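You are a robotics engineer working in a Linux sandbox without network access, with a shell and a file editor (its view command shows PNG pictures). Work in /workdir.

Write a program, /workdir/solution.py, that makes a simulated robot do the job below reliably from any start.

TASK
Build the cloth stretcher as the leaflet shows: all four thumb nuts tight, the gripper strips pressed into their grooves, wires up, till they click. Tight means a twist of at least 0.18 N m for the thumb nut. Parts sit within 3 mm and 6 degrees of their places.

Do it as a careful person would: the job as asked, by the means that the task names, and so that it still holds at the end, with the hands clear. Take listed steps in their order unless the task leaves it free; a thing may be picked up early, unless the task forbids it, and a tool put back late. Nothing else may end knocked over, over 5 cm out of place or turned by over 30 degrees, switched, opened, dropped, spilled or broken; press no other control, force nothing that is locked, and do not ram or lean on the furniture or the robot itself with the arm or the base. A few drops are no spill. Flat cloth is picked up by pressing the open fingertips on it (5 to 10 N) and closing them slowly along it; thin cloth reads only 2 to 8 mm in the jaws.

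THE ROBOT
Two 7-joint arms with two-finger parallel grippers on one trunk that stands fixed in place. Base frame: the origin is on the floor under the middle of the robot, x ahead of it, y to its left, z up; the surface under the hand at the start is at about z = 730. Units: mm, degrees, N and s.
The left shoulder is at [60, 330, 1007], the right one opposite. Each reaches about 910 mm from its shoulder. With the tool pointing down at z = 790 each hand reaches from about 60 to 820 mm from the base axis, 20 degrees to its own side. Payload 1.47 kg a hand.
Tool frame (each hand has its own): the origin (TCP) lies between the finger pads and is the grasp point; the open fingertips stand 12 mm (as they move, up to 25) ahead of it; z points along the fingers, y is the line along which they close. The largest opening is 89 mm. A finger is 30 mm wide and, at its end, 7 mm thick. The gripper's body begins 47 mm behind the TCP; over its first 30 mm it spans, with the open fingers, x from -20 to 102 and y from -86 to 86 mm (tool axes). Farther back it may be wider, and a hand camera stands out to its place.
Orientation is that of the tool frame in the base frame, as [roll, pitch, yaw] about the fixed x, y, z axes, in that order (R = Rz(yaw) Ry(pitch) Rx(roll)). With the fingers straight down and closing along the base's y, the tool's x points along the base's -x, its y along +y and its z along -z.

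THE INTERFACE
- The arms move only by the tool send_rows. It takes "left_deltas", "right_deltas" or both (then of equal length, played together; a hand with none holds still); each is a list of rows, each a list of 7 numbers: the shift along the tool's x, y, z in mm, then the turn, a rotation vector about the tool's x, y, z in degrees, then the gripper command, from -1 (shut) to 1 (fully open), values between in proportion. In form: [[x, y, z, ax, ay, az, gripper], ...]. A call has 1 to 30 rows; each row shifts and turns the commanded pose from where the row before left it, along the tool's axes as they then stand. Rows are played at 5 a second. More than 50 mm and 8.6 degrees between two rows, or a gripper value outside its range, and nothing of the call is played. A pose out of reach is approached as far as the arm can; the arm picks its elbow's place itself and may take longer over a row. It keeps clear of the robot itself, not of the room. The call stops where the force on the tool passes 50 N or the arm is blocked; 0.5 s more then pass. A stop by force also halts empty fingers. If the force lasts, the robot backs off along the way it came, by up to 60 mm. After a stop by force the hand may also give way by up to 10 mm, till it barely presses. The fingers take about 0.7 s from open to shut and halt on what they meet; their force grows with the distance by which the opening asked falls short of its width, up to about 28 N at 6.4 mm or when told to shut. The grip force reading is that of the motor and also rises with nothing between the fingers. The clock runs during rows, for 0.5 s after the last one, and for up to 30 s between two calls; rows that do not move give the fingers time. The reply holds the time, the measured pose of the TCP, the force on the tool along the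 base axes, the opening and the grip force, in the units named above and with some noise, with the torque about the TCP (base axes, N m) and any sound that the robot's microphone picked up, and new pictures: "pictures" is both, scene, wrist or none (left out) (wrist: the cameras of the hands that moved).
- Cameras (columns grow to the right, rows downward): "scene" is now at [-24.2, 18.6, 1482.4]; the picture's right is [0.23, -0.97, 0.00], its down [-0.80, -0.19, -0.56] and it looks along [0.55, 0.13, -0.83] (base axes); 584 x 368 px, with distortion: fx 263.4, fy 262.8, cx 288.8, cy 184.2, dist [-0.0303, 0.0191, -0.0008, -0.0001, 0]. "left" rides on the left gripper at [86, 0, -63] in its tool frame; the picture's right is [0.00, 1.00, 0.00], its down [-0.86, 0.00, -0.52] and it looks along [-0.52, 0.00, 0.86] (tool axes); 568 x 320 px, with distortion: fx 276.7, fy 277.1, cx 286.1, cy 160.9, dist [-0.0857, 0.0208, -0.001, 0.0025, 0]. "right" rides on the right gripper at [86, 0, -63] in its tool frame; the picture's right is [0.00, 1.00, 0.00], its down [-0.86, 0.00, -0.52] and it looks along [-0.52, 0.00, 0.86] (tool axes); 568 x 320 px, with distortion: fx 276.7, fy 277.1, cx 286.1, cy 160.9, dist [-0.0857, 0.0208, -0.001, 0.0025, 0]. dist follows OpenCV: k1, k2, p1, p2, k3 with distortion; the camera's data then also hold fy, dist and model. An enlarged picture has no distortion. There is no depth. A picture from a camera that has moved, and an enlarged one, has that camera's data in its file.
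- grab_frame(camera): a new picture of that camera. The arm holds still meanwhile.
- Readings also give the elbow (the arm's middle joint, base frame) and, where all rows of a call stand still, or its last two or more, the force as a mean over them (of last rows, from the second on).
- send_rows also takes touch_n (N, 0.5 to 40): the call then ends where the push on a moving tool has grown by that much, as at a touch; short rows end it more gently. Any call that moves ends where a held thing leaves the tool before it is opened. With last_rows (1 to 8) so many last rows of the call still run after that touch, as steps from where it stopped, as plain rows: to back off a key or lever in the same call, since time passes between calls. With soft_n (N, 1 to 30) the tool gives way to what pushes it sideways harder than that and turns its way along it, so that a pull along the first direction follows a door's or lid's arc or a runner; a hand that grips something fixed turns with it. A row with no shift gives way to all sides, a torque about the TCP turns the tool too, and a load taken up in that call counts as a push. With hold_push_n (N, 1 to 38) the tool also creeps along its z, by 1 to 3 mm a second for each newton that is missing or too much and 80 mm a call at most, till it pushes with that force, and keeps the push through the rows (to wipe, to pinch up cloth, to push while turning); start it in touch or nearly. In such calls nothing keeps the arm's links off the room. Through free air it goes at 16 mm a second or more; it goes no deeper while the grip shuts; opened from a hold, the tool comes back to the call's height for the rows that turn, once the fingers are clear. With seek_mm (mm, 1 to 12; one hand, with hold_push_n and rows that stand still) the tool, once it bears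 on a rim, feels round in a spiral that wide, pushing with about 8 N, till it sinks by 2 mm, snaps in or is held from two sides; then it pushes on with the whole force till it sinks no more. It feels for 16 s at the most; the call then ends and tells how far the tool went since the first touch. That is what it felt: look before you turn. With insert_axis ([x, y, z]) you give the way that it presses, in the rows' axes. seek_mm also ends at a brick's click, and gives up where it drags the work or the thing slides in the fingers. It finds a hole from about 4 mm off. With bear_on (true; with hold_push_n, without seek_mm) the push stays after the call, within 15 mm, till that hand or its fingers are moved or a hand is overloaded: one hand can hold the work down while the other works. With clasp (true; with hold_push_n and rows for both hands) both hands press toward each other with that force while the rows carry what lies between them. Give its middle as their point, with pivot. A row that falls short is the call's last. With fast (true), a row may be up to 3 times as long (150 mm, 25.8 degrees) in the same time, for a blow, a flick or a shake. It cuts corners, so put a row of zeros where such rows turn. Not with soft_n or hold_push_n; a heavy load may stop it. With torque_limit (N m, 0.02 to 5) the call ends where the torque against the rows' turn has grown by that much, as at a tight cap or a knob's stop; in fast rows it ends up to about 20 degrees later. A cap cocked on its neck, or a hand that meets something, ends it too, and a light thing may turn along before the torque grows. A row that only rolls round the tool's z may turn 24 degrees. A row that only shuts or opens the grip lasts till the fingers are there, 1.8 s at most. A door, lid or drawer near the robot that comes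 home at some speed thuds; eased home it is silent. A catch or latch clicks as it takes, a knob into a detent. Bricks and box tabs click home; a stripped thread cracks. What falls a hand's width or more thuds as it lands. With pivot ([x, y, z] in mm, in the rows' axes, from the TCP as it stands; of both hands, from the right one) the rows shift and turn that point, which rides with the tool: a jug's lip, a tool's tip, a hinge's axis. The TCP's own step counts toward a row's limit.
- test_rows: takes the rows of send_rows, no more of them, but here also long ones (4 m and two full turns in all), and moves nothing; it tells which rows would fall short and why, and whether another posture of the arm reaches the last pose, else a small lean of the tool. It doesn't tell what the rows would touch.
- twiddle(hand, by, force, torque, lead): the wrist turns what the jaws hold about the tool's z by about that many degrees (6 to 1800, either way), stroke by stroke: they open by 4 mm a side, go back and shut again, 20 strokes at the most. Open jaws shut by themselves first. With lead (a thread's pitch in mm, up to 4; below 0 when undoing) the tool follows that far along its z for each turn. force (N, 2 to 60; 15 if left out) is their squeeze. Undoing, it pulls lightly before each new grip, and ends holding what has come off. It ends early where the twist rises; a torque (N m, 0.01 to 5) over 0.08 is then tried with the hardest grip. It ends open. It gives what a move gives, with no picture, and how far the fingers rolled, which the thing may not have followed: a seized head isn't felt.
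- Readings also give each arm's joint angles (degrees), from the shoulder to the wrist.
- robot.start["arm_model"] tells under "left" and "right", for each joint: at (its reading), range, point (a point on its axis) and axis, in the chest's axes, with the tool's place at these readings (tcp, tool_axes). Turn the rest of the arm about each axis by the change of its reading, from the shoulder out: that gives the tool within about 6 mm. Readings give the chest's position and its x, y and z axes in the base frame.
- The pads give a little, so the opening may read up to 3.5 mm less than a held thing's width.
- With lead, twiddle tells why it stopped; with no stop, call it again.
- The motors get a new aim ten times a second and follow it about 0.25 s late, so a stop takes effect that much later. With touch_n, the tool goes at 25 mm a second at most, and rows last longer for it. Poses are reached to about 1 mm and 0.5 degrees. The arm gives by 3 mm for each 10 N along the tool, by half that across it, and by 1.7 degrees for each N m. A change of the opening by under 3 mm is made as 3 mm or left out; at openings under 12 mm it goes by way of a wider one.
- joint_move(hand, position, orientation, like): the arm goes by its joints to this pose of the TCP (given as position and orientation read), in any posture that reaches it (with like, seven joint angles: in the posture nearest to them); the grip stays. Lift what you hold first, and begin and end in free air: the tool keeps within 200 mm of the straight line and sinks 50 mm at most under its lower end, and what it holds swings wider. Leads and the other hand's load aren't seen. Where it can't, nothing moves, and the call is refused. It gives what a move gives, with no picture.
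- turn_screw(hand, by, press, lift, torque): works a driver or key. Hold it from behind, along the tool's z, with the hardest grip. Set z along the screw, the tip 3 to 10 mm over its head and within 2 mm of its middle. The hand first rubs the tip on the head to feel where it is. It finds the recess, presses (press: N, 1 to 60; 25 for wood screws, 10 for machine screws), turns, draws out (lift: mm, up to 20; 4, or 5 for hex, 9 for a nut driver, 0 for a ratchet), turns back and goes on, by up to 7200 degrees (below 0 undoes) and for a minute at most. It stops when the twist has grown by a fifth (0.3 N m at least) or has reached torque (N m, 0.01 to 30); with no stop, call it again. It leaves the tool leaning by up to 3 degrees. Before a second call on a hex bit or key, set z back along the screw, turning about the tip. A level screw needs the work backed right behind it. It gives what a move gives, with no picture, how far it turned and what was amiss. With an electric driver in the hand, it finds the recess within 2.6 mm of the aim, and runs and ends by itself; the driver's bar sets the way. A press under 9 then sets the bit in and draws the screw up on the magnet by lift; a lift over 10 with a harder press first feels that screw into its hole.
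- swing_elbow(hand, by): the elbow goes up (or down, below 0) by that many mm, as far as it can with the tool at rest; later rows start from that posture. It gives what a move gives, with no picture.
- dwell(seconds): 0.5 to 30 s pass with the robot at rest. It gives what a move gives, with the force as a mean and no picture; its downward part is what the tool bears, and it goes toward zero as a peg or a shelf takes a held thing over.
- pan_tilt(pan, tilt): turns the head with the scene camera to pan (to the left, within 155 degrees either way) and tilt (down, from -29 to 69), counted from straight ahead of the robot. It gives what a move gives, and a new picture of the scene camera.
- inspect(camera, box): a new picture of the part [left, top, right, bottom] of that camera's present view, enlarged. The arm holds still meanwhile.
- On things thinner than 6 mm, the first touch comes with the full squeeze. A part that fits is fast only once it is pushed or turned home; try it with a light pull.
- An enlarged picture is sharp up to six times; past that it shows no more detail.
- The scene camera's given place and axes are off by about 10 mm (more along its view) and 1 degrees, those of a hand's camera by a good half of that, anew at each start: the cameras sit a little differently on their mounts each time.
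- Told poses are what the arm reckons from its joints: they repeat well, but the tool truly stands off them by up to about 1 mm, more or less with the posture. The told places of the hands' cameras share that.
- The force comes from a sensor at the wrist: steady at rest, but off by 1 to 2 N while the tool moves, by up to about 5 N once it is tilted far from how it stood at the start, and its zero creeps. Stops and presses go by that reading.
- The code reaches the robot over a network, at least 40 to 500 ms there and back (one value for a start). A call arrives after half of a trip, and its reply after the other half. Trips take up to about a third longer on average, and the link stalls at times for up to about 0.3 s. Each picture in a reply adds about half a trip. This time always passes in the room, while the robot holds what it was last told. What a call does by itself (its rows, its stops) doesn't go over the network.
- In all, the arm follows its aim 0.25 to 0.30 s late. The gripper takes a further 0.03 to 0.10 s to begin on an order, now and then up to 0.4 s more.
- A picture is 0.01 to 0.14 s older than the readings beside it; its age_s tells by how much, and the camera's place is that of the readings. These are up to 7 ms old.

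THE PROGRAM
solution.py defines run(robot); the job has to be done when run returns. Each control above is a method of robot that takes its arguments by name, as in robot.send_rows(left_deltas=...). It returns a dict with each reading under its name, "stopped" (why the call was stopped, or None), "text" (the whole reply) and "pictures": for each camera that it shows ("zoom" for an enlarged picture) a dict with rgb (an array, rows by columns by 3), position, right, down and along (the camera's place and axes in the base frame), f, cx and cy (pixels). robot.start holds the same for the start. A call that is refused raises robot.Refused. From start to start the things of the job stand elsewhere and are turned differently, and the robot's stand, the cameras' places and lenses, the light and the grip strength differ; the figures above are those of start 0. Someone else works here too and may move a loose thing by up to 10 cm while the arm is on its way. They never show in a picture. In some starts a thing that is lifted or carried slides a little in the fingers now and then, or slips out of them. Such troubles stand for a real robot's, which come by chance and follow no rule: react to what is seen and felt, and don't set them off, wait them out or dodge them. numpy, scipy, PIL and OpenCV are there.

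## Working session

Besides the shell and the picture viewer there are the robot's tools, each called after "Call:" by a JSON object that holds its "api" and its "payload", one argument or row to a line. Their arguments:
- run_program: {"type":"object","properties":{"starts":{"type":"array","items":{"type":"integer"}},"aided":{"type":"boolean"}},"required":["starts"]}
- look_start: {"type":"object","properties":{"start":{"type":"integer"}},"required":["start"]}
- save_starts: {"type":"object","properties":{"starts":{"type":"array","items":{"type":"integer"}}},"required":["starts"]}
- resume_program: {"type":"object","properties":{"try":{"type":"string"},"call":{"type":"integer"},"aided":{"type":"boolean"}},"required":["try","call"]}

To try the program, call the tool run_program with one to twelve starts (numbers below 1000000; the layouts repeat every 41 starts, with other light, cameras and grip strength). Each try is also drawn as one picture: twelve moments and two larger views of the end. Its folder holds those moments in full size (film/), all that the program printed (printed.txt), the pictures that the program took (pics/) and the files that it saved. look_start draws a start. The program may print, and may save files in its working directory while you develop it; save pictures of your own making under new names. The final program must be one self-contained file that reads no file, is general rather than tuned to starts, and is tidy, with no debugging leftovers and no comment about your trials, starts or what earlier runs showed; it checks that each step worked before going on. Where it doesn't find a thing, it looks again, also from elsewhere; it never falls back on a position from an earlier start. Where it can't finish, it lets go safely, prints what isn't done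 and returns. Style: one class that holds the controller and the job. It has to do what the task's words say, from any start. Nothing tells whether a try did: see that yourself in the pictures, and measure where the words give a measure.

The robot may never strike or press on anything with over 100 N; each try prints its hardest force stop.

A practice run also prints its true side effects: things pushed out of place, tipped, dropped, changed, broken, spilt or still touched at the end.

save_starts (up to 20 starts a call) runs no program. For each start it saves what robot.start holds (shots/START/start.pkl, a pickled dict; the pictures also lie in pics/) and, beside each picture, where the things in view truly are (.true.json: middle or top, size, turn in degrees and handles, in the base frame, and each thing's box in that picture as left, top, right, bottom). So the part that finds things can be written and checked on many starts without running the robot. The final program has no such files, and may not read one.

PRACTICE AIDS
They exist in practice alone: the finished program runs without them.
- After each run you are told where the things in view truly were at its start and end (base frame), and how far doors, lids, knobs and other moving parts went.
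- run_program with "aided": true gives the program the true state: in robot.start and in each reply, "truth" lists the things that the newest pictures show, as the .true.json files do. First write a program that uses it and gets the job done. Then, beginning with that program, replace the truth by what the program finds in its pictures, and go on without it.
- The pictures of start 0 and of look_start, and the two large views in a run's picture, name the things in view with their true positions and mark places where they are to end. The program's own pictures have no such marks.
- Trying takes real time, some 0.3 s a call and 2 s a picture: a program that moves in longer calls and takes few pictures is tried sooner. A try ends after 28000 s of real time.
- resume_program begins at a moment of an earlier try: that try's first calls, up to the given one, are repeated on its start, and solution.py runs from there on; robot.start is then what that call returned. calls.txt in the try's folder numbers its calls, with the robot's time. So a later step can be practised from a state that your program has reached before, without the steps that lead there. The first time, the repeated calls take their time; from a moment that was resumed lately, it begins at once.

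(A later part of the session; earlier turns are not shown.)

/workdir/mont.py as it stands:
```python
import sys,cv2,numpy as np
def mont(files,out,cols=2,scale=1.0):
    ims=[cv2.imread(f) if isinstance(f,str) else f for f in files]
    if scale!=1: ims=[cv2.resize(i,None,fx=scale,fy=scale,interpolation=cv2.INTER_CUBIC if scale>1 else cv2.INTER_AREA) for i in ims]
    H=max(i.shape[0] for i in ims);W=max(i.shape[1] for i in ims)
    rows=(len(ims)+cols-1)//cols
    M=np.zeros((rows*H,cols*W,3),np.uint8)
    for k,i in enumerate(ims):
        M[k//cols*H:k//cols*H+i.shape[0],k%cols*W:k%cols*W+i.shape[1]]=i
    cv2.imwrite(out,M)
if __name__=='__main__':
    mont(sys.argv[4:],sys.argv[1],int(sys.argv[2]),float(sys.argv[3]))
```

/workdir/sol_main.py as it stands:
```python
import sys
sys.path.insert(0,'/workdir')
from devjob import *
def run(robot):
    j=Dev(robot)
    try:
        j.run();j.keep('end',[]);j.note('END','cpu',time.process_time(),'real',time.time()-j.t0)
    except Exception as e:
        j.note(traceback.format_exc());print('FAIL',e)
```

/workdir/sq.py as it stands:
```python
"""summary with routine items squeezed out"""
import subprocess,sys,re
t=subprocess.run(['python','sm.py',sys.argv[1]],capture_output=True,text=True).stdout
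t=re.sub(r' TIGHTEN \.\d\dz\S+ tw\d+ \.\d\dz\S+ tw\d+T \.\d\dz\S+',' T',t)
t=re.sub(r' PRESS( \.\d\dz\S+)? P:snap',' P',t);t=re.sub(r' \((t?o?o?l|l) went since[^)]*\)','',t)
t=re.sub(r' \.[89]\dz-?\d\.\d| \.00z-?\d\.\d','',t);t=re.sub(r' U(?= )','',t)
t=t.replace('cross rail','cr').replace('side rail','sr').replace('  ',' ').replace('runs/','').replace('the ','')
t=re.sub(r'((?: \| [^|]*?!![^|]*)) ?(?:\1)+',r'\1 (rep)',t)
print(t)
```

View /tmp/a.png

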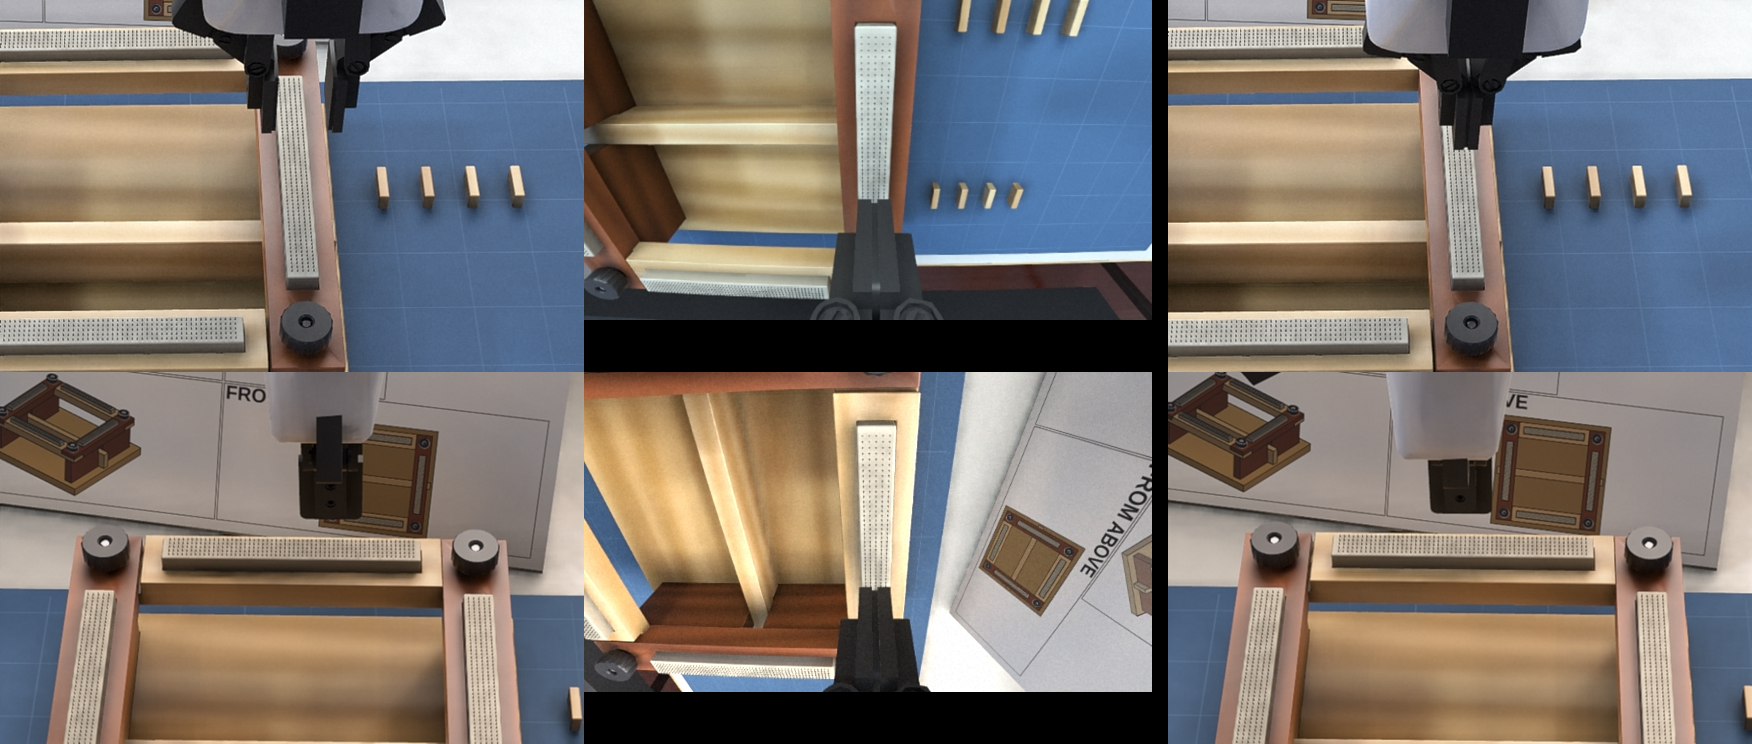

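```bash
cd /workdir && cp sol_main.py solution.py
```

```text
(no output)
```

Call:
{"api": "run_program", "payload": {
  "starts": [228,229,230,231,232,233,234,246,247,248,249,250]
}}

```text
start 228: the program ran to its end; ended at 1567 s after 752 calls; force stops 0; side effects: none; picture: runs/043_start228/film.png
truly, at the start (base frame, mm): side cheek middle [502.0, -88.0, 788.0], turned 0.0 degrees; side cheek middle [502.0, -142.0, 788.0], turned 0.0 degrees; brace middle [502.0, 261.0, 756.0], turned 0.0 degrees; cross rail middle [662.0, 444.0, 747.0], turned -75.0 degrees; cross rail middle [547.0, 418.0, 747.0], turned -90.0 degrees; side rail middle [472.0, 418.0, 747.0], turned -90.0 degrees; side rail middle [397.0, 418.0, 747.0], turned -90.0 degrees; thumb nut middle [661.0, -329.0, 745.0], turned -46.0 degrees; thumb nut middle [400.0, -358.0, 745.0], turned -175.0 degrees; thumb nut middle [608.0, -301.0, 745.0], turned -75.0 degrees; thumb nut middle [795.0, -264.0, 737.0], turned -173.0 degrees; gripper strip middle [590.0, -198.0, 746.0], turned 0.0 degrees; gripper strip middle [590.0, -248.0, 746.0], turned 0.0 degrees; gripper strip middle [421.0, -221.0, 746.0], turned 29.0 degrees; gripper strip middle [343.0, -351.0, 746.0], turned 88.0 degrees; stretcher base middle [512.0, 90.0, 747.0], turned -90.0 degrees
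truly, at the end (base frame, mm): side cheek middle [513.0, 191.0, 796.0], turned -1.0 degrees; side cheek middle [511.0, -10.0, 796.0], turned -1.0 degrees; brace middle [512.0, 90.0, 775.0], turned -91.0 degrees; cross rail middle [412.0, 92.0, 825.0], turned 89.0 degrees; cross rail middle [612.0, 90.0, 825.0], turned 89.0 degrees; side rail middle [511.0, -9.0, 825.0], turned 179.0 degrees; side rail middle [513.0, 191.0, 825.0], turned 179.0 degrees; thumb nut middle [411.0, -8.0, 841.0], turned 64.0 degrees; thumb nut middle [611.0, -11.0, 841.0], turned 156.0 degrees; thumb nut middle [413.0, 192.0, 841.0], turned -129.0 degrees; thumb nut middle [613.0, 189.0, 841.0], turned -60.0 degrees; gripper strip middle [412.0, 92.0, 837.0], turned 89.0 degrees; gripper strip middle [612.0, 90.0, 837.0], turned 89.0 degrees; gripper strip middle [511.0, -9.0, 837.0], turned -1.0 degrees; gripper strip middle [513.0, 191.0, 837.0], turned -1.0 degrees; yellow t-shirt middle [515.0, -760.0, 732.0], its own corners (two of the hem, then the upper outer ends) [[333.0, -895.0, 732.0], [333.0, -626.0, 735.0], [603.0, -551.0, 733.0], [603.0, -969.0, 733.0]], the middle of its top edge [676.0, -760.0, 732.0], 100% lying open
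Trying again: the fingers did not close well on the nut.
The stretcher is built.

start 229: the program ran to its end; ended at 2172 s after 943 calls; force stops 0; side effects: none; picture: runs/043_start229/film.png
truly, at the start (base frame, mm): side cheek middle [502.0, -88.0, 788.0], turned 0.0 degrees; side cheek middle [502.0, -142.0, 788.0], turned 0.0 degrees; brace middle [502.0, 261.0, 756.0], turned 0.0 degrees; cross rail middle [705.0, 446.0, 745.0], turned -56.0 degrees; cross rail middle [547.0, 418.0, 747.0], turned -90.0 degrees; side rail middle [472.0, 418.0, 747.0], turned -90.0 degrees; side rail middle [397.0, 418.0, 747.0], turned -90.0 degrees; thumb nut middle [354.0, -75.0, 745.0], turned 31.0 degrees; thumb nut middle [647.0, -153.0, 745.0], turned -75.0 degrees; thumb nut middle [457.0, -438.0, 737.0], turned 78.0 degrees; thumb nut middle [658.0, -76.0, 745.0], turned -4.0 degrees; gripper strip middle [590.0, -198.0, 746.0], turned 0.0 degrees; gripper strip middle [590.0, -248.0, 746.0], turned 0.0 degrees; gripper strip middle [526.0, -335.0, 746.0], turned -63.0 degrees; gripper strip middle [309.0, -295.0, 738.0], turned 92.0 degrees; stretcher base middle [512.0, 90.0, 747.0], turned -90.0 degrees
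truly, at the end (base frame, mm): side cheek middle [507.0, 183.0, 796.0], turned -1.0 degrees; side cheek middle [503.0, -17.0, 796.0], turned -1.0 degrees; brace middle [505.0, 83.0, 775.0], turned -91.0 degrees; cross rail middle [405.0, 85.0, 825.0], turned -91.0 degrees; cross rail middle [606.0, 81.0, 825.0], turned 89.0 degrees; side rail middle [504.0, -17.0, 825.0], turned 179.0 degrees; side rail middle [507.0, 183.0, 825.0], turned 179.0 degrees; thumb nut middle [603.0, -19.0, 841.0], turned 120.0 degrees; thumb nut middle [403.0, -15.0, 841.0], turned 34.0 degrees; thumb nut middle [607.0, 181.0, 841.0], turned 51.0 degrees; thumb nut middle [407.0, 185.0, 841.0], turned -145.0 degrees; gripper strip middle [405.0, 85.0, 837.0], turned 89.0 degrees; gripper strip middle [504.0, -17.0, 837.0], turned -1.0 degrees; gripper strip middle [606.0, 81.0, 837.0], turned 89.0 degrees; gripper strip middle [507.0, 183.0, 837.0], turned 179.0 degrees; yellow t-shirt middle [515.0, -760.0, 732.0], its own corners (two of the hem, then the upper outer ends) [[333.0, -895.0, 732.0], [333.0, -626.0, 735.0], [603.0, -551.0, 733.0], [603.0, -969.0, 733.0]], the middle of its top edge [676.0, -760.0, 732.0], 100% lying open
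Trying again: the strip does not show well in the fingers.
The stretcher is built.

start 230: the program ran to its end; ended at 2116 s after 992 calls; force stops 0; side effects: none; picture: runs/043_start230/film.png
truly, at the start (base frame, mm): side cheek middle [552.0, -138.0, 788.0], turned 0.0 degrees; side cheek middle [552.0, -192.0, 788.0], turned 0.0 degrees; brace middle [552.0, 211.0, 756.0], turned 0.0 degrees; cross rail middle [695.0, 442.0, 747.0], turned 102.0 degrees; cross rail middle [597.0, 368.0, 747.0], turned -90.0 degrees; side rail middle [522.0, 368.0, 747.0], turned -90.0 degrees; side rail middle [393.0, 442.0, 747.0], turned -90.0 degrees; thumb nut middle [367.0, -204.0, 739.0], turned -147.0 degrees; thumb nut middle [796.0, -219.0, 737.0], turned 144.0 degrees; thumb nut middle [609.0, -382.0, 745.0], turned -66.0 degrees; thumb nut middle [492.0, -333.0, 745.0], turned 9.0 degrees; gripper strip middle [640.0, -248.0, 746.0], turned 0.0 degrees; gripper strip middle [640.0, -298.0, 746.0], turned 0.0 degrees; gripper strip middle [485.0, -453.0, 743.0], turned -60.0 degrees; gripper strip middle [391.0, -323.0, 746.0], turned -91.0 degrees; stretcher base middle [562.0, 40.0, 747.0], turned -90.0 degrees
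truly, at the end (base frame, mm): side cheek middle [553.0, -62.0, 796.0], turned -2.0 degrees; side cheek middle [560.0, 138.0, 796.0], turned -2.0 degrees; brace middle [556.0, 38.0, 775.0], turned -92.0 degrees; cross rail middle [657.0, 35.0, 825.0], turned -92.0 degrees; cross rail middle [457.0, 41.0, 825.0], turned 88.0 degrees; side rail middle [560.0, 139.0, 825.0], turned -2.0 degrees; side rail middle [554.0, -62.0, 825.0], turned 178.0 degrees; thumb nut middle [660.0, 134.0, 841.0], turned 171.0 degrees; thumb nut middle [460.0, 141.0, 841.0], turned -122.0 degrees; thumb nut middle [453.0, -58.0, 841.0], turned -89.0 degrees; thumb nut middle [653.0, -66.0, 841.0], turned 27.0 degrees; gripper strip middle [457.0, 41.0, 837.0], turned 88.0 degrees; gripper strip middle [560.0, 139.0, 837.0], turned -2.0 degrees; gripper strip middle [657.0, 35.0, 837.0], turned 88.0 degrees; gripper strip middle [554.0, -62.0, 837.0], turned 178.0 degrees
Trying again: the cheek slipped out of the fingers.
Trying again: no nut lies where one was seen.
Trying again: the nut slipped out of the fingers.
Trying again: the strip slipped out of the fingers.
The stretcher is built.

start 231: the program ran to its end; ended at 2024 s after 768 calls; force stops 0; side effects: none; picture: runs/043_start231/film.png
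truly, at the start (base frame, mm): side cheek middle [552.0, 12.0, 788.0], turned 0.0 degrees; side cheek middle [552.0, -42.0, 788.0], turned 0.0 degrees; brace middle [552.0, 361.0, 756.0], turned 0.0 degrees; cross rail middle [672.0, 518.0, 747.0], turned -90.0 degrees; cross rail middle [597.0, 518.0, 747.0], turned -90.0 degrees; side rail middle [522.0, 518.0, 747.0], turned -90.0 degrees; side rail middle [433.0, 573.0, 747.0], turned -100.0 degrees; thumb nut middle [422.0, -259.0, 745.0], turned -132.0 degrees; thumb nut middle [526.0, -312.0, 737.0], turned 149.0 degrees; thumb nut middle [447.0, -84.0, 745.0], turned -95.0 degrees; thumb nut middle [495.0, -200.0, 745.0], turned 162.0 degrees; gripper strip middle [640.0, -98.0, 746.0], turned 0.0 degrees; gripper strip middle [656.0, -160.0, 746.0], turned -4.0 degrees; gripper strip middle [380.0, 86.0, 746.0], turned 86.0 degrees; gripper strip middle [844.0, -162.0, 738.0], turned -75.0 degrees; stretcher base middle [562.0, 190.0, 747.0], turned -90.0 degrees
truly, at the end (base frame, mm): side cheek middle [557.0, 291.0, 796.0], turned -1.0 degrees; side cheek middle [554.0, 91.0, 796.0], turned -1.0 degrees; brace middle [556.0, 191.0, 775.0], turned 89.0 degrees; cross rail middle [455.0, 193.0, 825.0], turned -91.0 degrees; cross rail middle [655.0, 189.0, 825.0], turned -91.0 degrees; side rail middle [557.0, 291.0, 825.0], turned 179.0 degrees; side rail middle [553.0, 91.0, 825.0], turned 179.0 degrees; thumb nut middle [457.0, 292.0, 841.0], turned -130.0 degrees; thumb nut middle [657.0, 289.0, 841.0], turned 100.0 degrees; thumb nut middle [454.0, 92.0, 841.0], turned -8.0 degrees; thumb nut middle [654.0, 89.0, 841.0], turned 133.0 degrees; gripper strip middle [455.0, 193.0, 837.0], turned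 89.0 degrees; gripper strip middle [557.0, 291.0, 837.0], turned -1.0 degrees; gripper strip middle [553.0, 91.0, 837.0], turned 179.0 degrees; gripper strip middle [655.0, 189.0, 837.0], turned 89.0 degrees; yellow t-shirt middle [565.0, -660.0, 732.0], its own corners (two of the hem, then the upper outer ends) [[383.0, -795.0, 732.0], [383.0, -526.0, 735.0], [653.0, -451.0, 733.0], [653.0, -869.0, 733.0]], the middle of its top edge [726.0, -660.0, 732.0], 100% lying open
Trying again: the strip slipped out of the fingers.
The stretcher is built.

start 232: the program ran to its end; ended at 1891 s after 802 calls; force stops 0; side effects: none; picture: runs/043_start232/film.png
truly, at the start (base frame, mm): side cheek middle [502.0, -38.0, 788.0], turned 0.0 degrees; side cheek middle [502.0, -92.0, 788.0], turned 0.0 degrees; brace middle [502.0, 311.0, 756.0], turned 0.0 degrees; cross rail middle [695.0, 468.0, 746.0], turned 157.0 degrees; cross rail middle [547.0, 468.0, 747.0], turned -90.0 degrees; side rail middle [472.0, 468.0, 747.0], turned -90.0 degrees; side rail middle [380.0, 566.0, 747.0], turned -97.0 degrees; thumb nut middle [645.0, -41.0, 745.0], turned 100.0 degrees; thumb nut middle [381.0, -189.0, 745.0], turned 55.0 degrees; thumb nut middle [343.0, -109.0, 745.0], turned -3.0 degrees; thumb nut middle [517.0, -244.0, 745.0], turned -158.0 degrees; gripper strip middle [590.0, -148.0, 746.0], turned 0.0 degrees; gripper strip middle [590.0, -198.0, 746.0], turned 0.0 degrees; gripper strip middle [557.0, -375.0, 738.0], turned 161.0 degrees; gripper strip middle [318.0, 55.0, 743.0], turned 100.0 degrees; stretcher base middle [512.0, 140.0, 747.0], turned -90.0 degrees
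truly, at the end (base frame, mm): side cheek middle [510.0, 241.0, 796.0], turned 0.0 degrees; side cheek middle [510.0, 41.0, 796.0], turned 0.0 degrees; brace middle [510.0, 141.0, 775.0], turned 90.0 degrees; cross rail middle [610.0, 141.0, 825.0], turned 90.0 degrees; cross rail middle [410.0, 141.0, 825.0], turned -90.0 degrees; side rail middle [510.0, 241.0, 825.0], turned 180.0 degrees; side rail middle [511.0, 41.0, 825.0], turned -180.0 degrees; thumb nut middle [410.0, 241.0, 841.0], turned -162.0 degrees; thumb nut middle [610.0, 41.0, 841.0], turned 28.0 degrees; thumb nut middle [610.0, 241.0, 841.0], turned 48.0 degrees; thumb nut middle [410.0, 41.0, 841.0], turned -44.0 degrees; gripper strip middle [511.0, 41.0, 837.0], turned 0.0 degrees; gripper strip middle [610.0, 141.0, 837.0], turned 90.0 degrees; gripper strip middle [510.0, 241.0, 837.0], turned 180.0 degrees; gripper strip middle [410.0, 141.0, 837.0], turned 90.0 degrees; yellow t-shirt middle [515.0, -710.0, 732.0], its own corners (two of the hem, then the upper outer ends) [[333.0, -845.0, 732.0], [333.0, -576.0, 735.0], [603.0, -501.0, 733.0], [603.0, -919.0, 733.0]], the middle of its top edge [676.0, -710.0, 732.0], 100% lying open
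Trying again: the cross rail slipped out of the fingers.
The stretcher is built.

start 233: the program ran to its end; ended at 1629 s after 757 calls; force stops 0; side effects: none; picture: runs/043_start233/film.png
truly, at the start (base frame, mm): side cheek middle [552.0, -88.0, 788.0], turned 0.0 degrees; side cheek middle [552.0, -142.0, 788.0], turned 0.0 degrees; brace middle [472.0, 261.0, 756.0], turned 8.0 degrees; cross rail middle [739.0, 486.0, 745.0], turned -102.0 degrees; cross rail middle [597.0, 418.0, 747.0], turned -90.0 degrees; side rail middle [529.0, 500.0, 747.0], turned 81.0 degrees; side rail middle [396.0, 452.0, 747.0], turned -87.0 degrees; thumb nut middle [479.0, -311.0, 745.0], turned -120.0 degrees; thumb nut middle [394.0, -148.0, 745.0], turned -43.0 degrees; thumb nut middle [593.0, -366.0, 742.0], turned -4.0 degrees; thumb nut middle [610.0, -413.0, 737.0], turned 79.0 degrees; gripper strip middle [611.0, -191.0, 746.0], turned 169.0 degrees; gripper strip middle [645.0, -277.0, 746.0], turned -144.0 degrees; gripper strip middle [488.0, -409.0, 738.0], turned -180.0 degrees; gripper strip middle [464.0, -248.0, 746.0], turned 0.0 degrees; stretcher base middle [562.0, 90.0, 747.0], turned -90.0 degrees
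truly, at the end (base frame, mm): side cheek middle [563.0, -9.0, 796.0], turned 0.0 degrees; side cheek middle [562.0, 190.0, 796.0], turned 0.0 degrees; brace middle [562.0, 91.0, 775.0], turned -90.0 degrees; cross rail middle [462.0, 91.0, 825.0], turned 90.0 degrees; cross rail middle [663.0, 91.0, 825.0], turned 90.0 degrees; side rail middle [562.0, -10.0, 825.0], turned 0.0 degrees; side rail middle [562.0, 191.0, 825.0], turned 0.0 degrees; thumb nut middle [463.0, -9.0, 841.0], turned -106.0 degrees; thumb nut middle [462.0, 190.0, 841.0], turned 2.0 degrees; thumb nut middle [662.0, 191.0, 841.0], turned 41.0 degrees; thumb nut middle [663.0, -10.0, 841.0], turned -13.0 degrees; gripper strip middle [663.0, 91.0, 837.0], turned 90.0 degrees; gripper strip middle [562.0, 191.0, 837.0], turned -180.0 degrees; gripper strip middle [462.0, 91.0, 837.0], turned -90.0 degrees; gripper strip middle [562.0, -10.0, 837.0], turned 0.0 degrees
Trying again: the strip slipped out of the fingers.
The stretcher is built.

start 234: the program ran to its end; ended at 2058 s after 901 calls; force stops 0; side effects: none; picture: runs/043_start234/film.png
truly, at the start (base frame, mm): side cheek middle [602.0, 12.0, 788.0], turned 0.0 degrees; side cheek middle [602.0, -42.0, 788.0], turned 0.0 degrees; brace middle [602.0, 361.0, 756.0], turned 0.0 degrees; cross rail middle [766.0, 572.0, 747.0], turned -84.0 degrees; cross rail middle [647.0, 518.0, 747.0], turned -90.0 degrees; side rail middle [572.0, 518.0, 747.0], turned -90.0 degrees; side rail middle [475.0, 564.0, 747.0], turned 106.0 degrees; thumb nut middle [459.0, -49.0, 745.0], turned 90.0 degrees; thumb nut middle [802.0, -114.0, 737.0], turned 159.0 degrees; thumb nut middle [417.0, -113.0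, 740.0], turned 120.0 degrees; thumb nut middle [646.0, -205.0, 745.0], turned -152.0 degrees; gripper strip middle [690.0, -98.0, 746.0], turned 0.0 degrees; gripper strip middle [690.0, -148.0, 746.0], turned 0.0 degrees; gripper strip middle [526.0, -335.0, 738.0], turned -27.0 degrees; gripper strip middle [537.0, -157.0, 746.0], turned 171.0 degrees; stretcher base middle [612.0, 190.0, 747.0], turned -90.0 degrees
truly, at the end (base frame, mm): side cheek middle [606.0, 287.0, 796.0], turned 1.0 degrees; side cheek middle [612.0, 87.0, 796.0], turned 1.0 degrees; brace middle [609.0, 187.0, 775.0], turned 92.0 degrees; cross rail middle [709.0, 190.0, 825.0], turned -89.0 degrees; cross rail middle [509.0, 185.0, 825.0], turned 91.0 degrees; side rail middle [607.0, 288.0, 825.0], turned -179.0 degrees; side rail middle [612.0, 87.0, 825.0], turned -179.0 degrees; thumb nut middle [512.0, 85.0, 841.0], turned 87.0 degrees; thumb nut middle [506.0, 285.0, 841.0], turned 163.0 degrees; thumb nut middle [712.0, 90.0, 841.0], turned 148.0 degrees; thumb nut middle [706.0, 289.0, 841.0], turned 105.0 degrees; gripper strip middle [509.0, 185.0, 837.0], turned 91.0 degrees; gripper strip middle [607.0, 288.0, 837.0], turned 1.0 degrees; gripper strip middle [709.0, 190.0, 837.0], turned -89.0 degrees; gripper strip middle [612.0, 87.0, 837.0], turned -179.0 degrees
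Trying again: the fingers did not close well on the cross rail.
Trying again: the side rail slipped out of the fingers.
Trying again: the nut slipped out of the fingers.
Trying again: the nut slipped out of the fingers.
The stretcher is built.

start 246: the program ran to its end; ended at 1584 s after 707 calls; force stops 0; side effects: none; picture: runs/043_start246/film.png
truly, at the start (base frame, mm): side cheek middle [552.0, -38.0, 788.0], turned 0.0 degrees; side cheek middle [552.0, -92.0, 788.0], turned 0.0 degrees; brace middle [552.0, 311.0, 756.0], turned 0.0 degrees; cross rail middle [672.0, 468.0, 747.0], turned -90.0 degrees; cross rail middle [597.0, 468.0, 747.0], turned -90.0 degrees; side rail middle [522.0, 468.0, 747.0], turned -90.0 degrees; side rail middle [408.0, 487.0, 747.0], turned 84.0 degrees; thumb nut middle [667.0, -357.0, 737.0], turned 74.0 degrees; thumb nut middle [451.0, -151.0, 745.0], turned 92.0 degrees; thumb nut middle [762.0, -257.0, 737.0], turned -173.0 degrees; thumb nut middle [704.0, -299.0, 745.0], turned -172.0 degrees; gripper strip middle [640.0, -148.0, 746.0], turned 0.0 degrees; gripper strip middle [640.0, -198.0, 746.0], turned 0.0 degrees; gripper strip middle [401.0, -320.0, 745.0], turned -113.0 degrees; gripper strip middle [408.0, -152.0, 746.0], turned -93.0 degrees; stretcher base middle [562.0, 140.0, 747.0], turned -90.0 degrees
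truly, at the end (base frame, mm): side cheek middle [561.0, 241.0, 796.0], turned 0.0 degrees; side cheek middle [561.0, 41.0, 796.0], turned 0.0 degrees; brace middle [561.0, 141.0, 775.0], turned 90.0 degrees; cross rail middle [461.0, 140.0, 825.0], turned -90.0 degrees; cross rail middle [661.0, 141.0, 825.0], turned -90.0 degrees; side rail middle [562.0, 40.0, 825.0], turned 180.0 degrees; side rail middle [560.0, 241.0, 825.0], turned 0.0 degrees; thumb nut middle [661.0, 41.0, 841.0], turned 126.0 degrees; thumb nut middle [461.0, 41.0, 841.0], turned 11.0 degrees; thumb nut middle [661.0, 241.0, 841.0], turned 85.0 degrees; thumb nut middle [461.0, 240.0, 841.0], turned -129.0 degrees; gripper strip middle [560.0, 241.0, 837.0], turned 0.0 degrees; gripper strip middle [661.0, 141.0, 837.0], turned -90.0 degrees; gripper strip middle [461.0, 140.0, 837.0], turned -90.0 degrees; gripper strip middle [562.0, 40.0, 837.0], turned 0.0 degrees; yellow t-shirt middle [565.0, -710.0, 732.0], its own corners (two of the hem, then the upper outer ends) [[383.0, -845.0, 732.0], [383.0, -576.0, 735.0], [653.0, -501.0, 733.0], [653.0, -919.0, 733.0]], the middle of its top edge [726.0, -710.0, 732.0], 100% lying open
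Trying again: the nut is no longer where it was.
The stretcher is built.

start 247: the program ran to its end; ended at 1785 s after 799 calls; force stops 0; side effects: none; picture: runs/043_start247/film.png
truly, at the start (base frame, mm): side cheek middle [452.0, -238.0, 788.0], turned 0.0 degrees; side cheek middle [452.0, -292.0, 788.0], turned 0.0 degrees; brace middle [431.0, 111.0, 756.0], turned -4.0 degrees; cross rail middle [620.0, 286.0, 747.0], turned -117.0 degrees; cross rail middle [497.0, 268.0, 747.0], turned -90.0 degrees; side rail middle [422.0, 268.0, 747.0], turned -90.0 degrees; side rail middle [347.0, 268.0, 747.0], turned -90.0 degrees; thumb nut middle [279.0, -164.0, 745.0], turned 41.0 degrees; thumb nut middle [285.0, -413.0, 745.0], turned -169.0 degrees; thumb nut middle [285.0, -272.0, 745.0], turned 180.0 degrees; thumb nut middle [260.0, -331.0, 737.0], turned 75.0 degrees; gripper strip middle [457.0, -353.0, 746.0], turned -2.0 degrees; gripper strip middle [521.0, -391.0, 746.0], turned 2.0 degrees; gripper strip middle [641.0, -540.0, 738.0], turned -139.0 degrees; gripper strip middle [353.0, -551.0, 743.0], turned -75.0 degrees; stretcher base middle [462.0, -60.0, 747.0], turned -90.0 degrees
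truly, at the end (base frame, mm): side cheek middle [455.0, 40.0, 796.0], turned 0.0 degrees; side cheek middle [454.0, -160.0, 796.0], turned 0.0 degrees; brace middle [454.0, -60.0, 775.0], turned -90.0 degrees; cross rail middle [555.0, -60.0, 825.0], turned 90.0 degrees; cross rail middle [354.0, -59.0, 825.0], turned 90.0 degrees; side rail middle [454.0, -161.0, 825.0], turned 180.0 degrees; side rail middle [454.0, 40.0, 825.0], turned 180.0 degrees; thumb nut middle [555.0, 39.0, 841.0], turned 154.0 degrees; thumb nut middle [554.0, -161.0, 841.0], turned -88.0 degrees; thumb nut middle [355.0, 40.0, 841.0], turned -158.0 degrees; thumb nut middle [354.0, -160.0, 841.0], turned -15.0 degrees; gripper strip middle [354.0, -59.0, 837.0], turned 90.0 degrees; gripper strip middle [454.0, 40.0, 837.0], turned 0.0 degrees; gripper strip middle [454.0, -161.0, 837.0], turned 180.0 degrees; gripper strip middle [555.0, -60.0, 837.0], turned 90.0 degrees; thread reel middle [577.0, -640.0, 751.0], turned -90.0 degrees
Trying again: the cross rail slipped out of the fingers.
Trying again: the nut is no longer where it was.
The stretcher is built.

start 248: the program ran to its end; ended at 2032 s after 789 calls; force stops 0; side effects: none; picture: runs/043_start248/film.png
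truly, at the start (base frame, mm): side cheek middle [552.0, -38.0, 788.0], turned 0.0 degrees; side cheek middle [552.0, -92.0, 788.0], turned 0.0 degrees; brace middle [552.0, 311.0, 756.0], turned 0.0 degrees; cross rail middle [758.0, 492.0, 745.0], turned 130.0 degrees; cross rail middle [619.0, 464.0, 747.0], turned 90.0 degrees; side rail middle [522.0, 468.0, 747.0], turned -90.0 degrees; side rail middle [430.0, 486.0, 747.0], turned 77.0 degrees; thumb nut middle [367.0, -253.0, 739.0], turned 23.0 degrees; thumb nut middle [483.0, -215.0, 745.0], turned 178.0 degrees; thumb nut middle [695.0, -360.0, 737.0], turned 12.0 degrees; thumb nut middle [787.0, -163.0, 737.0], turned 9.0 degrees; gripper strip middle [610.0, -152.0, 746.0], turned 10.0 degrees; gripper strip middle [640.0, -198.0, 746.0], turned 0.0 degrees; gripper strip middle [394.0, -106.0, 746.0], turned 81.0 degrees; gripper strip middle [507.0, -315.0, 744.0], turned 170.0 degrees; stretcher base middle [562.0, 140.0, 747.0], turned -90.0 degrees
truly, at the end (base frame, mm): side cheek middle [563.0, 239.0, 796.0], turned 0.0 degrees; side cheek middle [562.0, 40.0, 796.0], turned 0.0 degrees; brace middle [562.0, 140.0, 775.0], turned -90.0 degrees; cross rail middle [462.0, 139.0, 825.0], turned 90.0 degrees; cross rail middle [663.0, 140.0, 825.0], turned 90.0 degrees; side rail middle [562.0, 39.0, 825.0], turned 0.0 degrees; side rail middle [563.0, 239.0, 825.0], turned 0.0 degrees; thumb nut middle [462.0, 40.0, 841.0], turned 65.0 degrees; thumb nut middle [663.0, 239.0, 841.0], turned -75.0 degrees; thumb nut middle [662.0, 39.0, 841.0], turned -60.0 degrees; thumb nut middle [463.0, 240.0, 841.0], turned 70.0 degrees; gripper strip middle [462.0, 139.0, 837.0], turned 90.0 degrees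; gripper strip middle [663.0, 140.0, 837.0], turned -90.0 degrees; gripper strip middle [562.0, 39.0, 837.0], turned 180.0 degrees; gripper strip middle [563.0, 239.0, 837.0], turned 0.0 degrees; yellow t-shirt middle [566.0, -710.0, 732.0], its own corners (two of the hem, then the upper outer ends) [[383.0, -845.0, 732.0], [384.0, -576.0, 735.0], [653.0, -501.0, 733.0], [653.0, -919.0, 733.0]], the middle of its top edge [726.0, -710.0, 732.0], 100% lying open
Trying again: the nut has slid too far in the fingers.
The stretcher is built.

start 249: the program ran to its end; ended at 1867 s after 873 calls; force stops 0; side effects: none; picture: runs/043_start249/film.png
truly, at the start (base frame, mm): side cheek middle [652.0, -138.0, 788.0], turned 0.0 degrees; side cheek middle [652.0, -192.0, 788.0], turned 0.0 degrees; brace middle [652.0, 211.0, 756.0], turned 0.0 degrees; cross rail middle [798.0, 417.0, 747.0], turned 64.0 degrees; cross rail middle [697.0, 368.0, 747.0], turned -90.0 degrees; side rail middle [622.0, 368.0, 747.0], turned -90.0 degrees; side rail middle [529.0, 390.0, 747.0], turned 88.0 degrees; thumb nut middle [460.0, -28.0, 737.0], turned 36.0 degrees; thumb nut middle [574.0, -332.0, 745.0], turned -10.0 degrees; thumb nut middle [557.0, -421.0, 742.0], turned 5.0 degrees; thumb nut middle [824.0, -116.0, 745.0], turned 97.0 degrees; gripper strip middle [740.0, -248.0, 746.0], turned 0.0 degrees; gripper strip middle [740.0, -298.0, 746.0], turned 0.0 degrees; gripper strip middle [484.0, -131.0, 746.0], turned 98.0 degrees; gripper strip middle [739.0, -406.0, 746.0], turned -138.0 degrees; stretcher base middle [662.0, 40.0, 747.0], turned -90.0 degrees
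truly, at the end (base frame, mm): side cheek middle [659.0, -65.0, 796.0], turned 0.0 degrees; side cheek middle [657.0, 135.0, 796.0], turned 1.0 degrees; brace middle [658.0, 36.0, 775.0], turned -90.0 degrees; cross rail middle [758.0, 37.0, 825.0], turned -90.0 degrees; cross rail middle [557.0, 35.0, 825.0], turned -90.0 degrees; side rail middle [658.0, -65.0, 825.0], turned 1.0 degrees; side rail middle [657.0, 136.0, 825.0], turned 1.0 degrees; thumb nut middle [557.0, 134.0, 841.0], turned -49.0 degrees; thumb nut middle [759.0, -64.0, 841.0], turned -20.0 degrees; thumb nut middle [757.0, 136.0, 841.0], turned -65.0 degrees; thumb nut middle [559.0, -66.0, 841.0], turned -9.0 degrees; gripper strip middle [557.0, 35.0, 837.0], turned 90.0 degrees; gripper strip middle [657.0, 136.0, 837.0], turned 1.0 degrees; gripper strip middle [658.0, -65.0, 837.0], turned 1.0 degrees; gripper strip middle [758.0, 37.0, 837.0], turned 90.0 degrees
Trying again: the cross rail slipped out of the fingers.
Trying again: the strip slipped out of the fingers.
The stretcher is built.

start 250: the program ran to its end; ended at 1872 s after 737 calls; force stops 0; side effects: none; picture: runs/043_start250/film.png
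truly, at the start (base frame, mm): side cheek middle [552.0, -138.0, 788.0], turned 0.0 degrees; side cheek middle [552.0, -192.0, 788.0], turned 0.0 degrees; brace middle [552.0, 211.0, 756.0], turned 0.0 degrees; cross rail middle [672.0, 368.0, 747.0], turned -90.0 degrees; cross rail middle [597.0, 368.0, 747.0], turned -90.0 degrees; side rail middle [511.0, 377.0, 747.0], turned 86.0 degrees; side rail middle [447.0, 368.0, 747.0], turned -90.0 degrees; thumb nut middle [408.0, -171.0, 745.0], turned 106.0 degrees; thumb nut middle [586.0, -338.0, 745.0], turned -66.0 degrees; thumb nut middle [764.0, -250.0, 737.0], turned 111.0 degrees; thumb nut middle [403.0, -364.0, 745.0], turned 1.0 degrees; gripper strip middle [640.0, -248.0, 746.0], turned 0.0 degrees; gripper strip middle [640.0, -298.0, 746.0], turned 0.0 degrees; gripper strip middle [464.0, -248.0, 746.0], turned 0.0 degrees; gripper strip middle [809.0, -387.0, 738.0], turned 136.0 degrees; stretcher base middle [562.0, 40.0, 747.0], turned -90.0 degrees
truly, at the end (base frame, mm): side cheek middle [564.0, 139.0, 796.0], turned 0.0 degrees; side cheek middle [564.0, -61.0, 796.0], turned 0.0 degrees; brace middle [564.0, 39.0, 775.0], turned -90.0 degrees; cross rail middle [664.0, 39.0, 825.0], turned 90.0 degrees; cross rail middle [464.0, 39.0, 825.0], turned -90.0 degrees; side rail middle [564.0, -61.0, 825.0], turned 0.0 degrees; side rail middle [564.0, 139.0, 825.0], turned 0.0 degrees; thumb nut middle [464.0, -61.0, 841.0], turned 43.0 degrees; thumb nut middle [664.0, -61.0, 841.0], turned 24.0 degrees; thumb nut middle [664.0, 139.0, 841.0], turned -140.0 degrees; thumb nut middle [464.0, 138.0, 841.0], turned 21.0 degrees; gripper strip middle [564.0, -61.0, 837.0], turned 0.0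 degrees; gripper strip middle [564.0, 139.0, 837.0], turned 0.0 degrees; gripper strip middle [464.0, 39.0, 837.0], turned 90.0 degrees; gripper strip middle [664.0, 39.0, 837.0], turned -90.0 degrees
Trying again: the strip does not sit in its place.
The stretcher is built.
```

```bash
cd /workdir && cp fin_v1.py solution.py && python sq.py 043 | cut -c1-1300
```

```text
043_start228 ASIDE brace PD | cheek: 0 | cheek: 13 p8 p8 f-0 | brace: 20 p18 p18 f1 | cr: 0 | cr: 0 | sr: 6 p-0 | sr: 1 | nut: 10 p6 T | nut: !!fingers did not close well on nut!! | nut: 6 T | nut: 11 p7 T | nut: ASIDE nut PD 6 T | strip: 4 p3 f1 P | strip: 4 p2 P | strip: 2 P | strip: 1 P END cpu 154.13 real 1615.92
043_start229 SWEEP (strip nut) ASIDE brace PD ASIDE nut PD | cheek: 6 p1 | cheek: 12 p8 p8 f-0 | brace: 1 | cr: -0 | cr: 1 | sr: 6 p0 | sr: -0 | nut: 11 p12 f5 T | nut: 6 T | nut: 12 p11 f6 .78z6.4 T | nut: ASIDE nut PD 6 T | strip: ASIDE strip ROLL PD !!strip does not show well in fingers!! PD | strip: 6 p2 P | strip: 4 P | strip: 3 P | strip: 2 P END cpu 457.79 real 2366.46
043_start230 ASIDE brace PD | cheek: 7 p6 f-1 | cheek: <133 stopped in row 5 (right hand): held thing left tool;> !!cheek slipped out of fingers!! | cheek: 0 | brace: 18 p19 f17 16 p1 | cr: 0 | cr: -0 | sr: 0 | sr: 0 | nut: ASIDE nut PD 6 T | nut: 11 p11 f5 T | nut: ASIDE nut PD 6 T | nut: !!no nut lies where one was seen!! SWEEP (nut) | nut: <701 heard: thud | stopped in row 10 (right hand): held thing> !!nut slipped out of fingers!! | nut: ASIDE nut PD 7 T | strip: 1 P | strip: 5 p2 P | strip: 2 P | strip: <927 heard: thud | stopped in row 12 (right hand): held thing> !!strip slipped out of fingers!! | strip: 2 P END cpu 331.27 real 2067.77
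043_start231 ASIDE brace PD | cheek: 1 | cheek: 12 p1 | brace: 20 p20 f0 | cr: 0 | cr: -0 | sr: 0 | sr: -0 | nut: 7 T | nut: 7 T | nut: 7 T | nut: ASIDE nut PD 7 T | strip: 2 P | strip: 2 P | strip: 6 p2 P | strip: ASIDE strip <680 stopped in row 4 (right hand): held thing left tool;> !!strip slipped out of fingers!! | strip: ASIDE strip PD 3 P END cpu 196.41 real 1916.26
043_start232 SWEEP (nut) ASIDE brace PD | cheek: 0 | cheek: 0 | brace: 20 p20 f1 | cr: <226 stopped in row 6 (left hand): held thing left tool; > !!cr slipped out of fingers!! | cr: 0 | cr: 0 | sr: -0 | sr: 0 | nut: 6 T | nut: 6 T | nut: 12 p12 f7 T | nut: 11 p11 f5 T | strip: 6 p5 f6 5 p5 p5 f3 p1 P | strip: 6 p2 P | strip: 5 p2 P | strip: 5 p2 P END cpu 315.91 real 2164.13
043_start233 SWEEP (strip) | cheek: 6 p-0 | cheek: 11 p-0 | brace: 1 | cr: 0 | cr: -0 | sr: 0 | sr: 11 p0 | nut: 6 T | nut: 6 T | nut: ASIDE nut PD 11 p6 T | nut: 6 T | strip: 1 P | strip: <601 heard: thud | stopped in row 6 (right hand): held thing > !!strip slipped out of fingers!! | strip: 2 .78z0.9 P | strip: 3 P | strip: 1 P END cpu 198.86 real 1772.18
043_start234 ASIDE brace PD | cheek: 0 | cheek: 3 | brace: 14 p1 | cr: !!fingers did not close well on cr!! | cr: -0 | cr: ASIDE cr PD -0 | sr: <294 heard: thud | stopped in row 8 (left hand): held thing l> !!sr slipped out of fingers!! | sr: 0 | sr: -1 | nut: 12 p11 f5 T | nut: ASIDE nut PD <455 stopped in row 6 (left hand): held thing left tool; > !!nut slipped out of fingers!! | nut: ASIDE nut PD <501 heard: thud | stopped in row 7 (left hand): held thing l> !!nut slipped out of fingers!! | nut: ASIDE nut PD ASIDE nut PD 6 T | nut: ASIDE nut PD 11 p11 f6 T | nut: 6 T | strip: 2 P | strip: 6 p6 f2 PRESS P:snap | strip: 4 p2 P | strip: 2 P END cpu 207.07 real 1942.29
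043_start246 ASIDE brace PD | cheek: 0 | cheek: 1 | brace: 15 p2 | cr: 0 | cr: 1 | sr: 7 p6 f-0 | sr: 0 | nut: 7 T | nut: 7 T | nut: 6 T | nut: ASIDE nut !!nut is no longer where it was!! | nut: ASIDE nut PD 6 T | strip: 2 P | strip: 5 p2 P | strip: 1 P | strip: 2 P END cpu 153.42 real 1601.63
043_start247 ASIDE brace PD | cheek: 7 p6 f-0 | cheek: 12 p8 p6 p-0 | brace: 1 | cr: <224 stopped in row 6 (left hand): held thing left tool; > !!cr slipped out of fingers!! | cr: 1 | cr: 1 | sr: 0 | sr: 7 p0 | nut: 7 T | nut: 6 T | nut: !!nut is no longer where it was!! | nut: 10 p10 f5 T | nut: 11 p7 T | strip: 7 p6 f2 P | strip: 2 P | strip: 4 P | strip: 6 p5 f1 P END cpu 197.08 real 1878.99
043_start248 ASIDE brace PD | cheek: 1 | cheek: 11 p9 p8 f-0 | brace: 15 p1 | cr: 0 | cr: -0 | sr: 0 | sr: 6 p-0 | nut: ASIDE nut PD 11 p6 T | nut: 6 T | nut: ASIDE nut PD 11 p11 f6 TIGHTEN tw1180 tw1022T | nut: !!nut has slid too far in fingers!! PD | nut: 11 p10 f6 T | strip: 2 P | strip: 4 p2 P | strip: 3 p1 P | strip: 5 p2 P END cpu 157.93 real 1836.68
043_start249 ASIDE brace PD ASIDE strip PD ASIDE nut PD | cheek: -0 ASIDE nut PD | cheek: 11 p0 | brace: 0 SLIDE [-60. -15.] | cr: 0 | cr: <292 heard: thud | stopped in row 11 (left hand): held thing > !!cr slipped out of fingers!! | cr: -0 | sr: 1 | sr: 7 p6 f-1 | nut: 6 T | nut: 9 T | nut: 11 p6 T | nut: ASIDE nut PD 6 T | strip: 1 P | strip: 2 P | strip: 1 P | strip: <737 heard: thud | stopped in row 10 (right hand): held thing> !!strip slipped out of fingers!! | strip: ASIDE strip ROLL PD ASIDE strip ROLL PD 2 P SLIDE [54.49 12.3 ] END cpu 199.16 real 1901.67
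043_start250 ASIDE brace PD | cheek: 0 | cheek: -0 | brace: 16 p1 | cr: 25 p0 | cr: -0 | sr: 1 | sr: 13 p10 p10 f-0 | nut: 11 p12 f7 .77z7.0 T | nut: 9 p6 T | nut: 11 p6 T | nut: ASIDE nut PD 7 T | strip: 3 PRESS .59z4.2 !!strip does not sit in its place!! P | strip: 7 p1 P | strip: 2 P | strip: 1 P END cpu 159.87 real 1820.62
```

```bash
cd /workdir && grep -n -E "kind=strip|take strip|TROUBLE|ROLL|ASIDE|seize|feel" runs/043_start229/log.txt | awk -F'[: ]' '$2>560 || $2<70' | cut -c1-190 | head -60
```

```text
5:49 t72 identify {kind=strip pose=[ 716.2   379.72  752.87  -83.59 -158.42   -9.08] tint=0.66} {share=0.49 count=202} tilt 174.16
228:596 t1390 seize {share=0.58 count=91} 0.99
229:601 t1396 feel {share=0.90 count=97} moved [-0.3 0.04 -0.3 0.01 0.01 0. ]
239:614 t1428 insert 2 6.08 [[1.37 6.91 6.03] [1.36 6.33 6.14]] [[-0.45 -0.34] [-0.45 -0.39]] [ 2. 2.4 3.2 -0.01 0.11 0.01] feel
255:641 t1589 ASIDE nut
258:643 t1594 seize {share=0.79 count=91} 0.99
259:648 t1601 feel {share=0.83 count=97} moved [-0.27 0. -0.24 -0. 0.01 0. ]
262:650 t1604 feel {share=0.92 count=97} moved [-0.13 0.03 -0.07 0. 0.01 0. ]
268:664 t1628 seize {share=0.87 count=91} 1.00
269:669 t1634 feel {share=0.89 count=96} moved [-0.43 -0.09 -0.43 -0.01 0.02 -0. ]
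288:702 t1807 identify {kind=strip pose=[ 316.87 -294.89  737.7   -68.64  -70.28   70.28] tint=1.00} {share=0.84 count=222} tilt 90.00
289:702 t1807 ASIDE strip
290:702 t1807 ROLL
291:702 t1807 take strip left {tool=[  20.    -25.84    6.5    -0.   -127.28 -127.28] cost=1.00} 27.00 1.56 [0. 0. 0.]
292:704 t1825 seize {share=0.85 count=57} 1.00
293:709 t1832 feel {share=0.76 count=47} moved [ 0. -0.12 -0. -0.02 0. -0.03]
295:711 t1834 feel {share=0.83 count=47} moved [ 0.07 -0.37 -0.04 -0.04 -0.03 -0.02]
296:713 t1838 seize {share=0.95 count=81} 1.00
297:720 t1849 feel {share=0.96 count=48} moved [-0.59 0. -0.16 -0.03 0.75 -0.07]
301:722 t1853 feel {share=0.77 count=48} moved [-0.11 0.01 -0.04 0. 0.02 -0. ]
304:731 t1868 identify {kind=strip pose=[ 351.44 -134.84  737.81    0.     -0.     89.8 ] tint=1.00} {share=0.96 count=201} tilt 0.00
305:731 t1868 take strip left {tool=[   0.     -0.     31.89   -0.   -180.     -0.  ] cost=0.00} 30.00 0.39 [0. 0. 0.]
306:733 t1870 seize {share=0.90 count=77} 1.00
307:738 t1877 feel {share=0.63 count=58} moved [-0.03 0.03 -0. 0.01 0.01 0.02]
312:746 t1891 TROUBLE the strip does not show well in the fingers
313:748 t1893 feel {share=0.56 count=46} moved [ 0.03 0.01 0.01 0. -0. 0.01]
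317:751 t1902 feel {share=0.48 count=46} moved [ 0.03 -0. 0. -0. -0. -0.01]
322:769 t1921 identify {kind=strip pose=[ 353.14 -214.1   737.81    0.     -0.     92.57] tint=1.00} {share=0.83 count=206} tilt 0.00
323:769 t1921 take strip left {tool=[  0.    -0.    31.89   0.   180.     0.  ] cost=0.00} 30.00 0.39 [0. 0. 0.]
324:772 t1929 seize {share=0.90 count=77} 0.99
325:777 t1935 feel {share=0.72 count=43} moved [-0.08 0.01 -0.01 0. 0. 0.03]
345:816 t1985 identify {kind=strip pose=[ 590.62 -198.35  737.86    0.     -0.     -0.26] tint=1.00} {share=0.85 count=178} tilt 0.00
346:816 t1985 take strip right {tool=[ -0.     0.    31.89 180.     0.    -0.  ] cost=0.00} 30.00 0.78 [0. 0. 0.]
348:822 t1996 seize {share=0.94 count=78} 1.00
349:827 t2002 feel {share=0.79 count=64} moved [-0.07 0.03 0. 0.01 0.02 -0.01]
366:861 t2045 identify {kind=strip pose=[ 589.86 -247.68  737.92   -0.     -0.     -0.26] tint=1.00} {share=0.80 count=203} tilt 0.00
367:861 t2045 take strip right {tool=[ -0.    -0.    31.89 180.    -0.    -0.  ] cost=0.00} 30.00 0.40 [0. 0. 0.]
368:863 t2061 seize {share=0.90 count=77} 1.00
369:868 t2067 feel {share=0.86 count=59} moved [-0.34 -0.08 -0.02 -0.02 0.03 -0.05]
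386:902 t2112 identify {kind=strip pose=[ 525.98 -334.92  737.53    0.      0.    117.19] tint=1.00} {share=0.80 count=203} tilt 0.00
387:902 t2112 take strip right {tool=[  0.     0.    31.89   0.   180.     0.  ] cost=0.00} 30.00 0.68 [0. 0. 0.]
388:904 t2114 seize {share=0.88 count=77} 1.00
389:909 t2120 feel {share=0.66 count=57} moved [0.01 0.08 0.02 0.02 0. 0.01]
```

```bash
cd /workdir && ls runs/043_start229/ov | grep -E "^07[0-7]" | tr '\n' ' '; sed -n 307,313p runs/043_start229/log.txt | cut -c1-250; cd runs/043_start229/ov; python /workdir/mont.py /tmp/a.png 3 1.1 0702_id_0.jpg 0702_id_1.jpg 0731_id_0.jpg 0738_feel_0.jpg 0746_sight_0.jpg 0746_sight_1.jpg 0746_sight_2.jpg 0748_feel_0.jpg 0769_id_0.jpg
```

```text
0702_id_0.jpg 0702_id_1.jpg 0709_feel_0.jpg 0711_feel_0.jpg 0720_feel_0.jpg 0722_feel_0.jpg 0731_id_0.jpg 0731_id_1.jpg 0738_feel_0.jpg 0746_sight_0.jpg 0746_sight_1.jpg 0746_sight_2.jpg 0748_feel_0.jpg 0751_feel_0.jpg 0765_stock_0.jpg 0765_stock_1.jpg 0765_stock_2.jpg 0765_stock_3.jpg 0765_stock_4.jpg 0765_stock_5.jpg 0765_stock_6.jpg 0765_stock_7.jpg 0769_id_0.jpg 0769_id_1.jpg 0777_feel_0.jpg 738 t1877 feel {share=0.63 count=58} moved [-0.03 0.03 -0. 0.01 0.01 0.02]
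738 t1877 taken w 15.70
738 t1877 UNWIND left (-88.90 -33.20 143.10 108.60 27.00 46.80 -50.40)
743 t1891 watch [ 611.27 37.88 995.7 18.56 -10.27 -109.36]
746 t1891 sight {share=0.42 count=197} part [-1.26 -1.43 -0.36 -0.22 0.61 0.57] base [-0.46 -0.13 0.12] ends [[-0.65 -1. 18.16] [-0.67 -2.43 16.8 ]] tilt 0.00 0.00 sh 0.91 0.89 1.00 0.81 1.00 0.97 0.94 0.85 0.00 0.89 0.00 0.68
746 t1891 TROUBLE the strip does not show well in the fingers
748 t1893 feel {share=0.56 count=46} moved [ 0.03 0.01 0.01 0. -0. 0.01]
```

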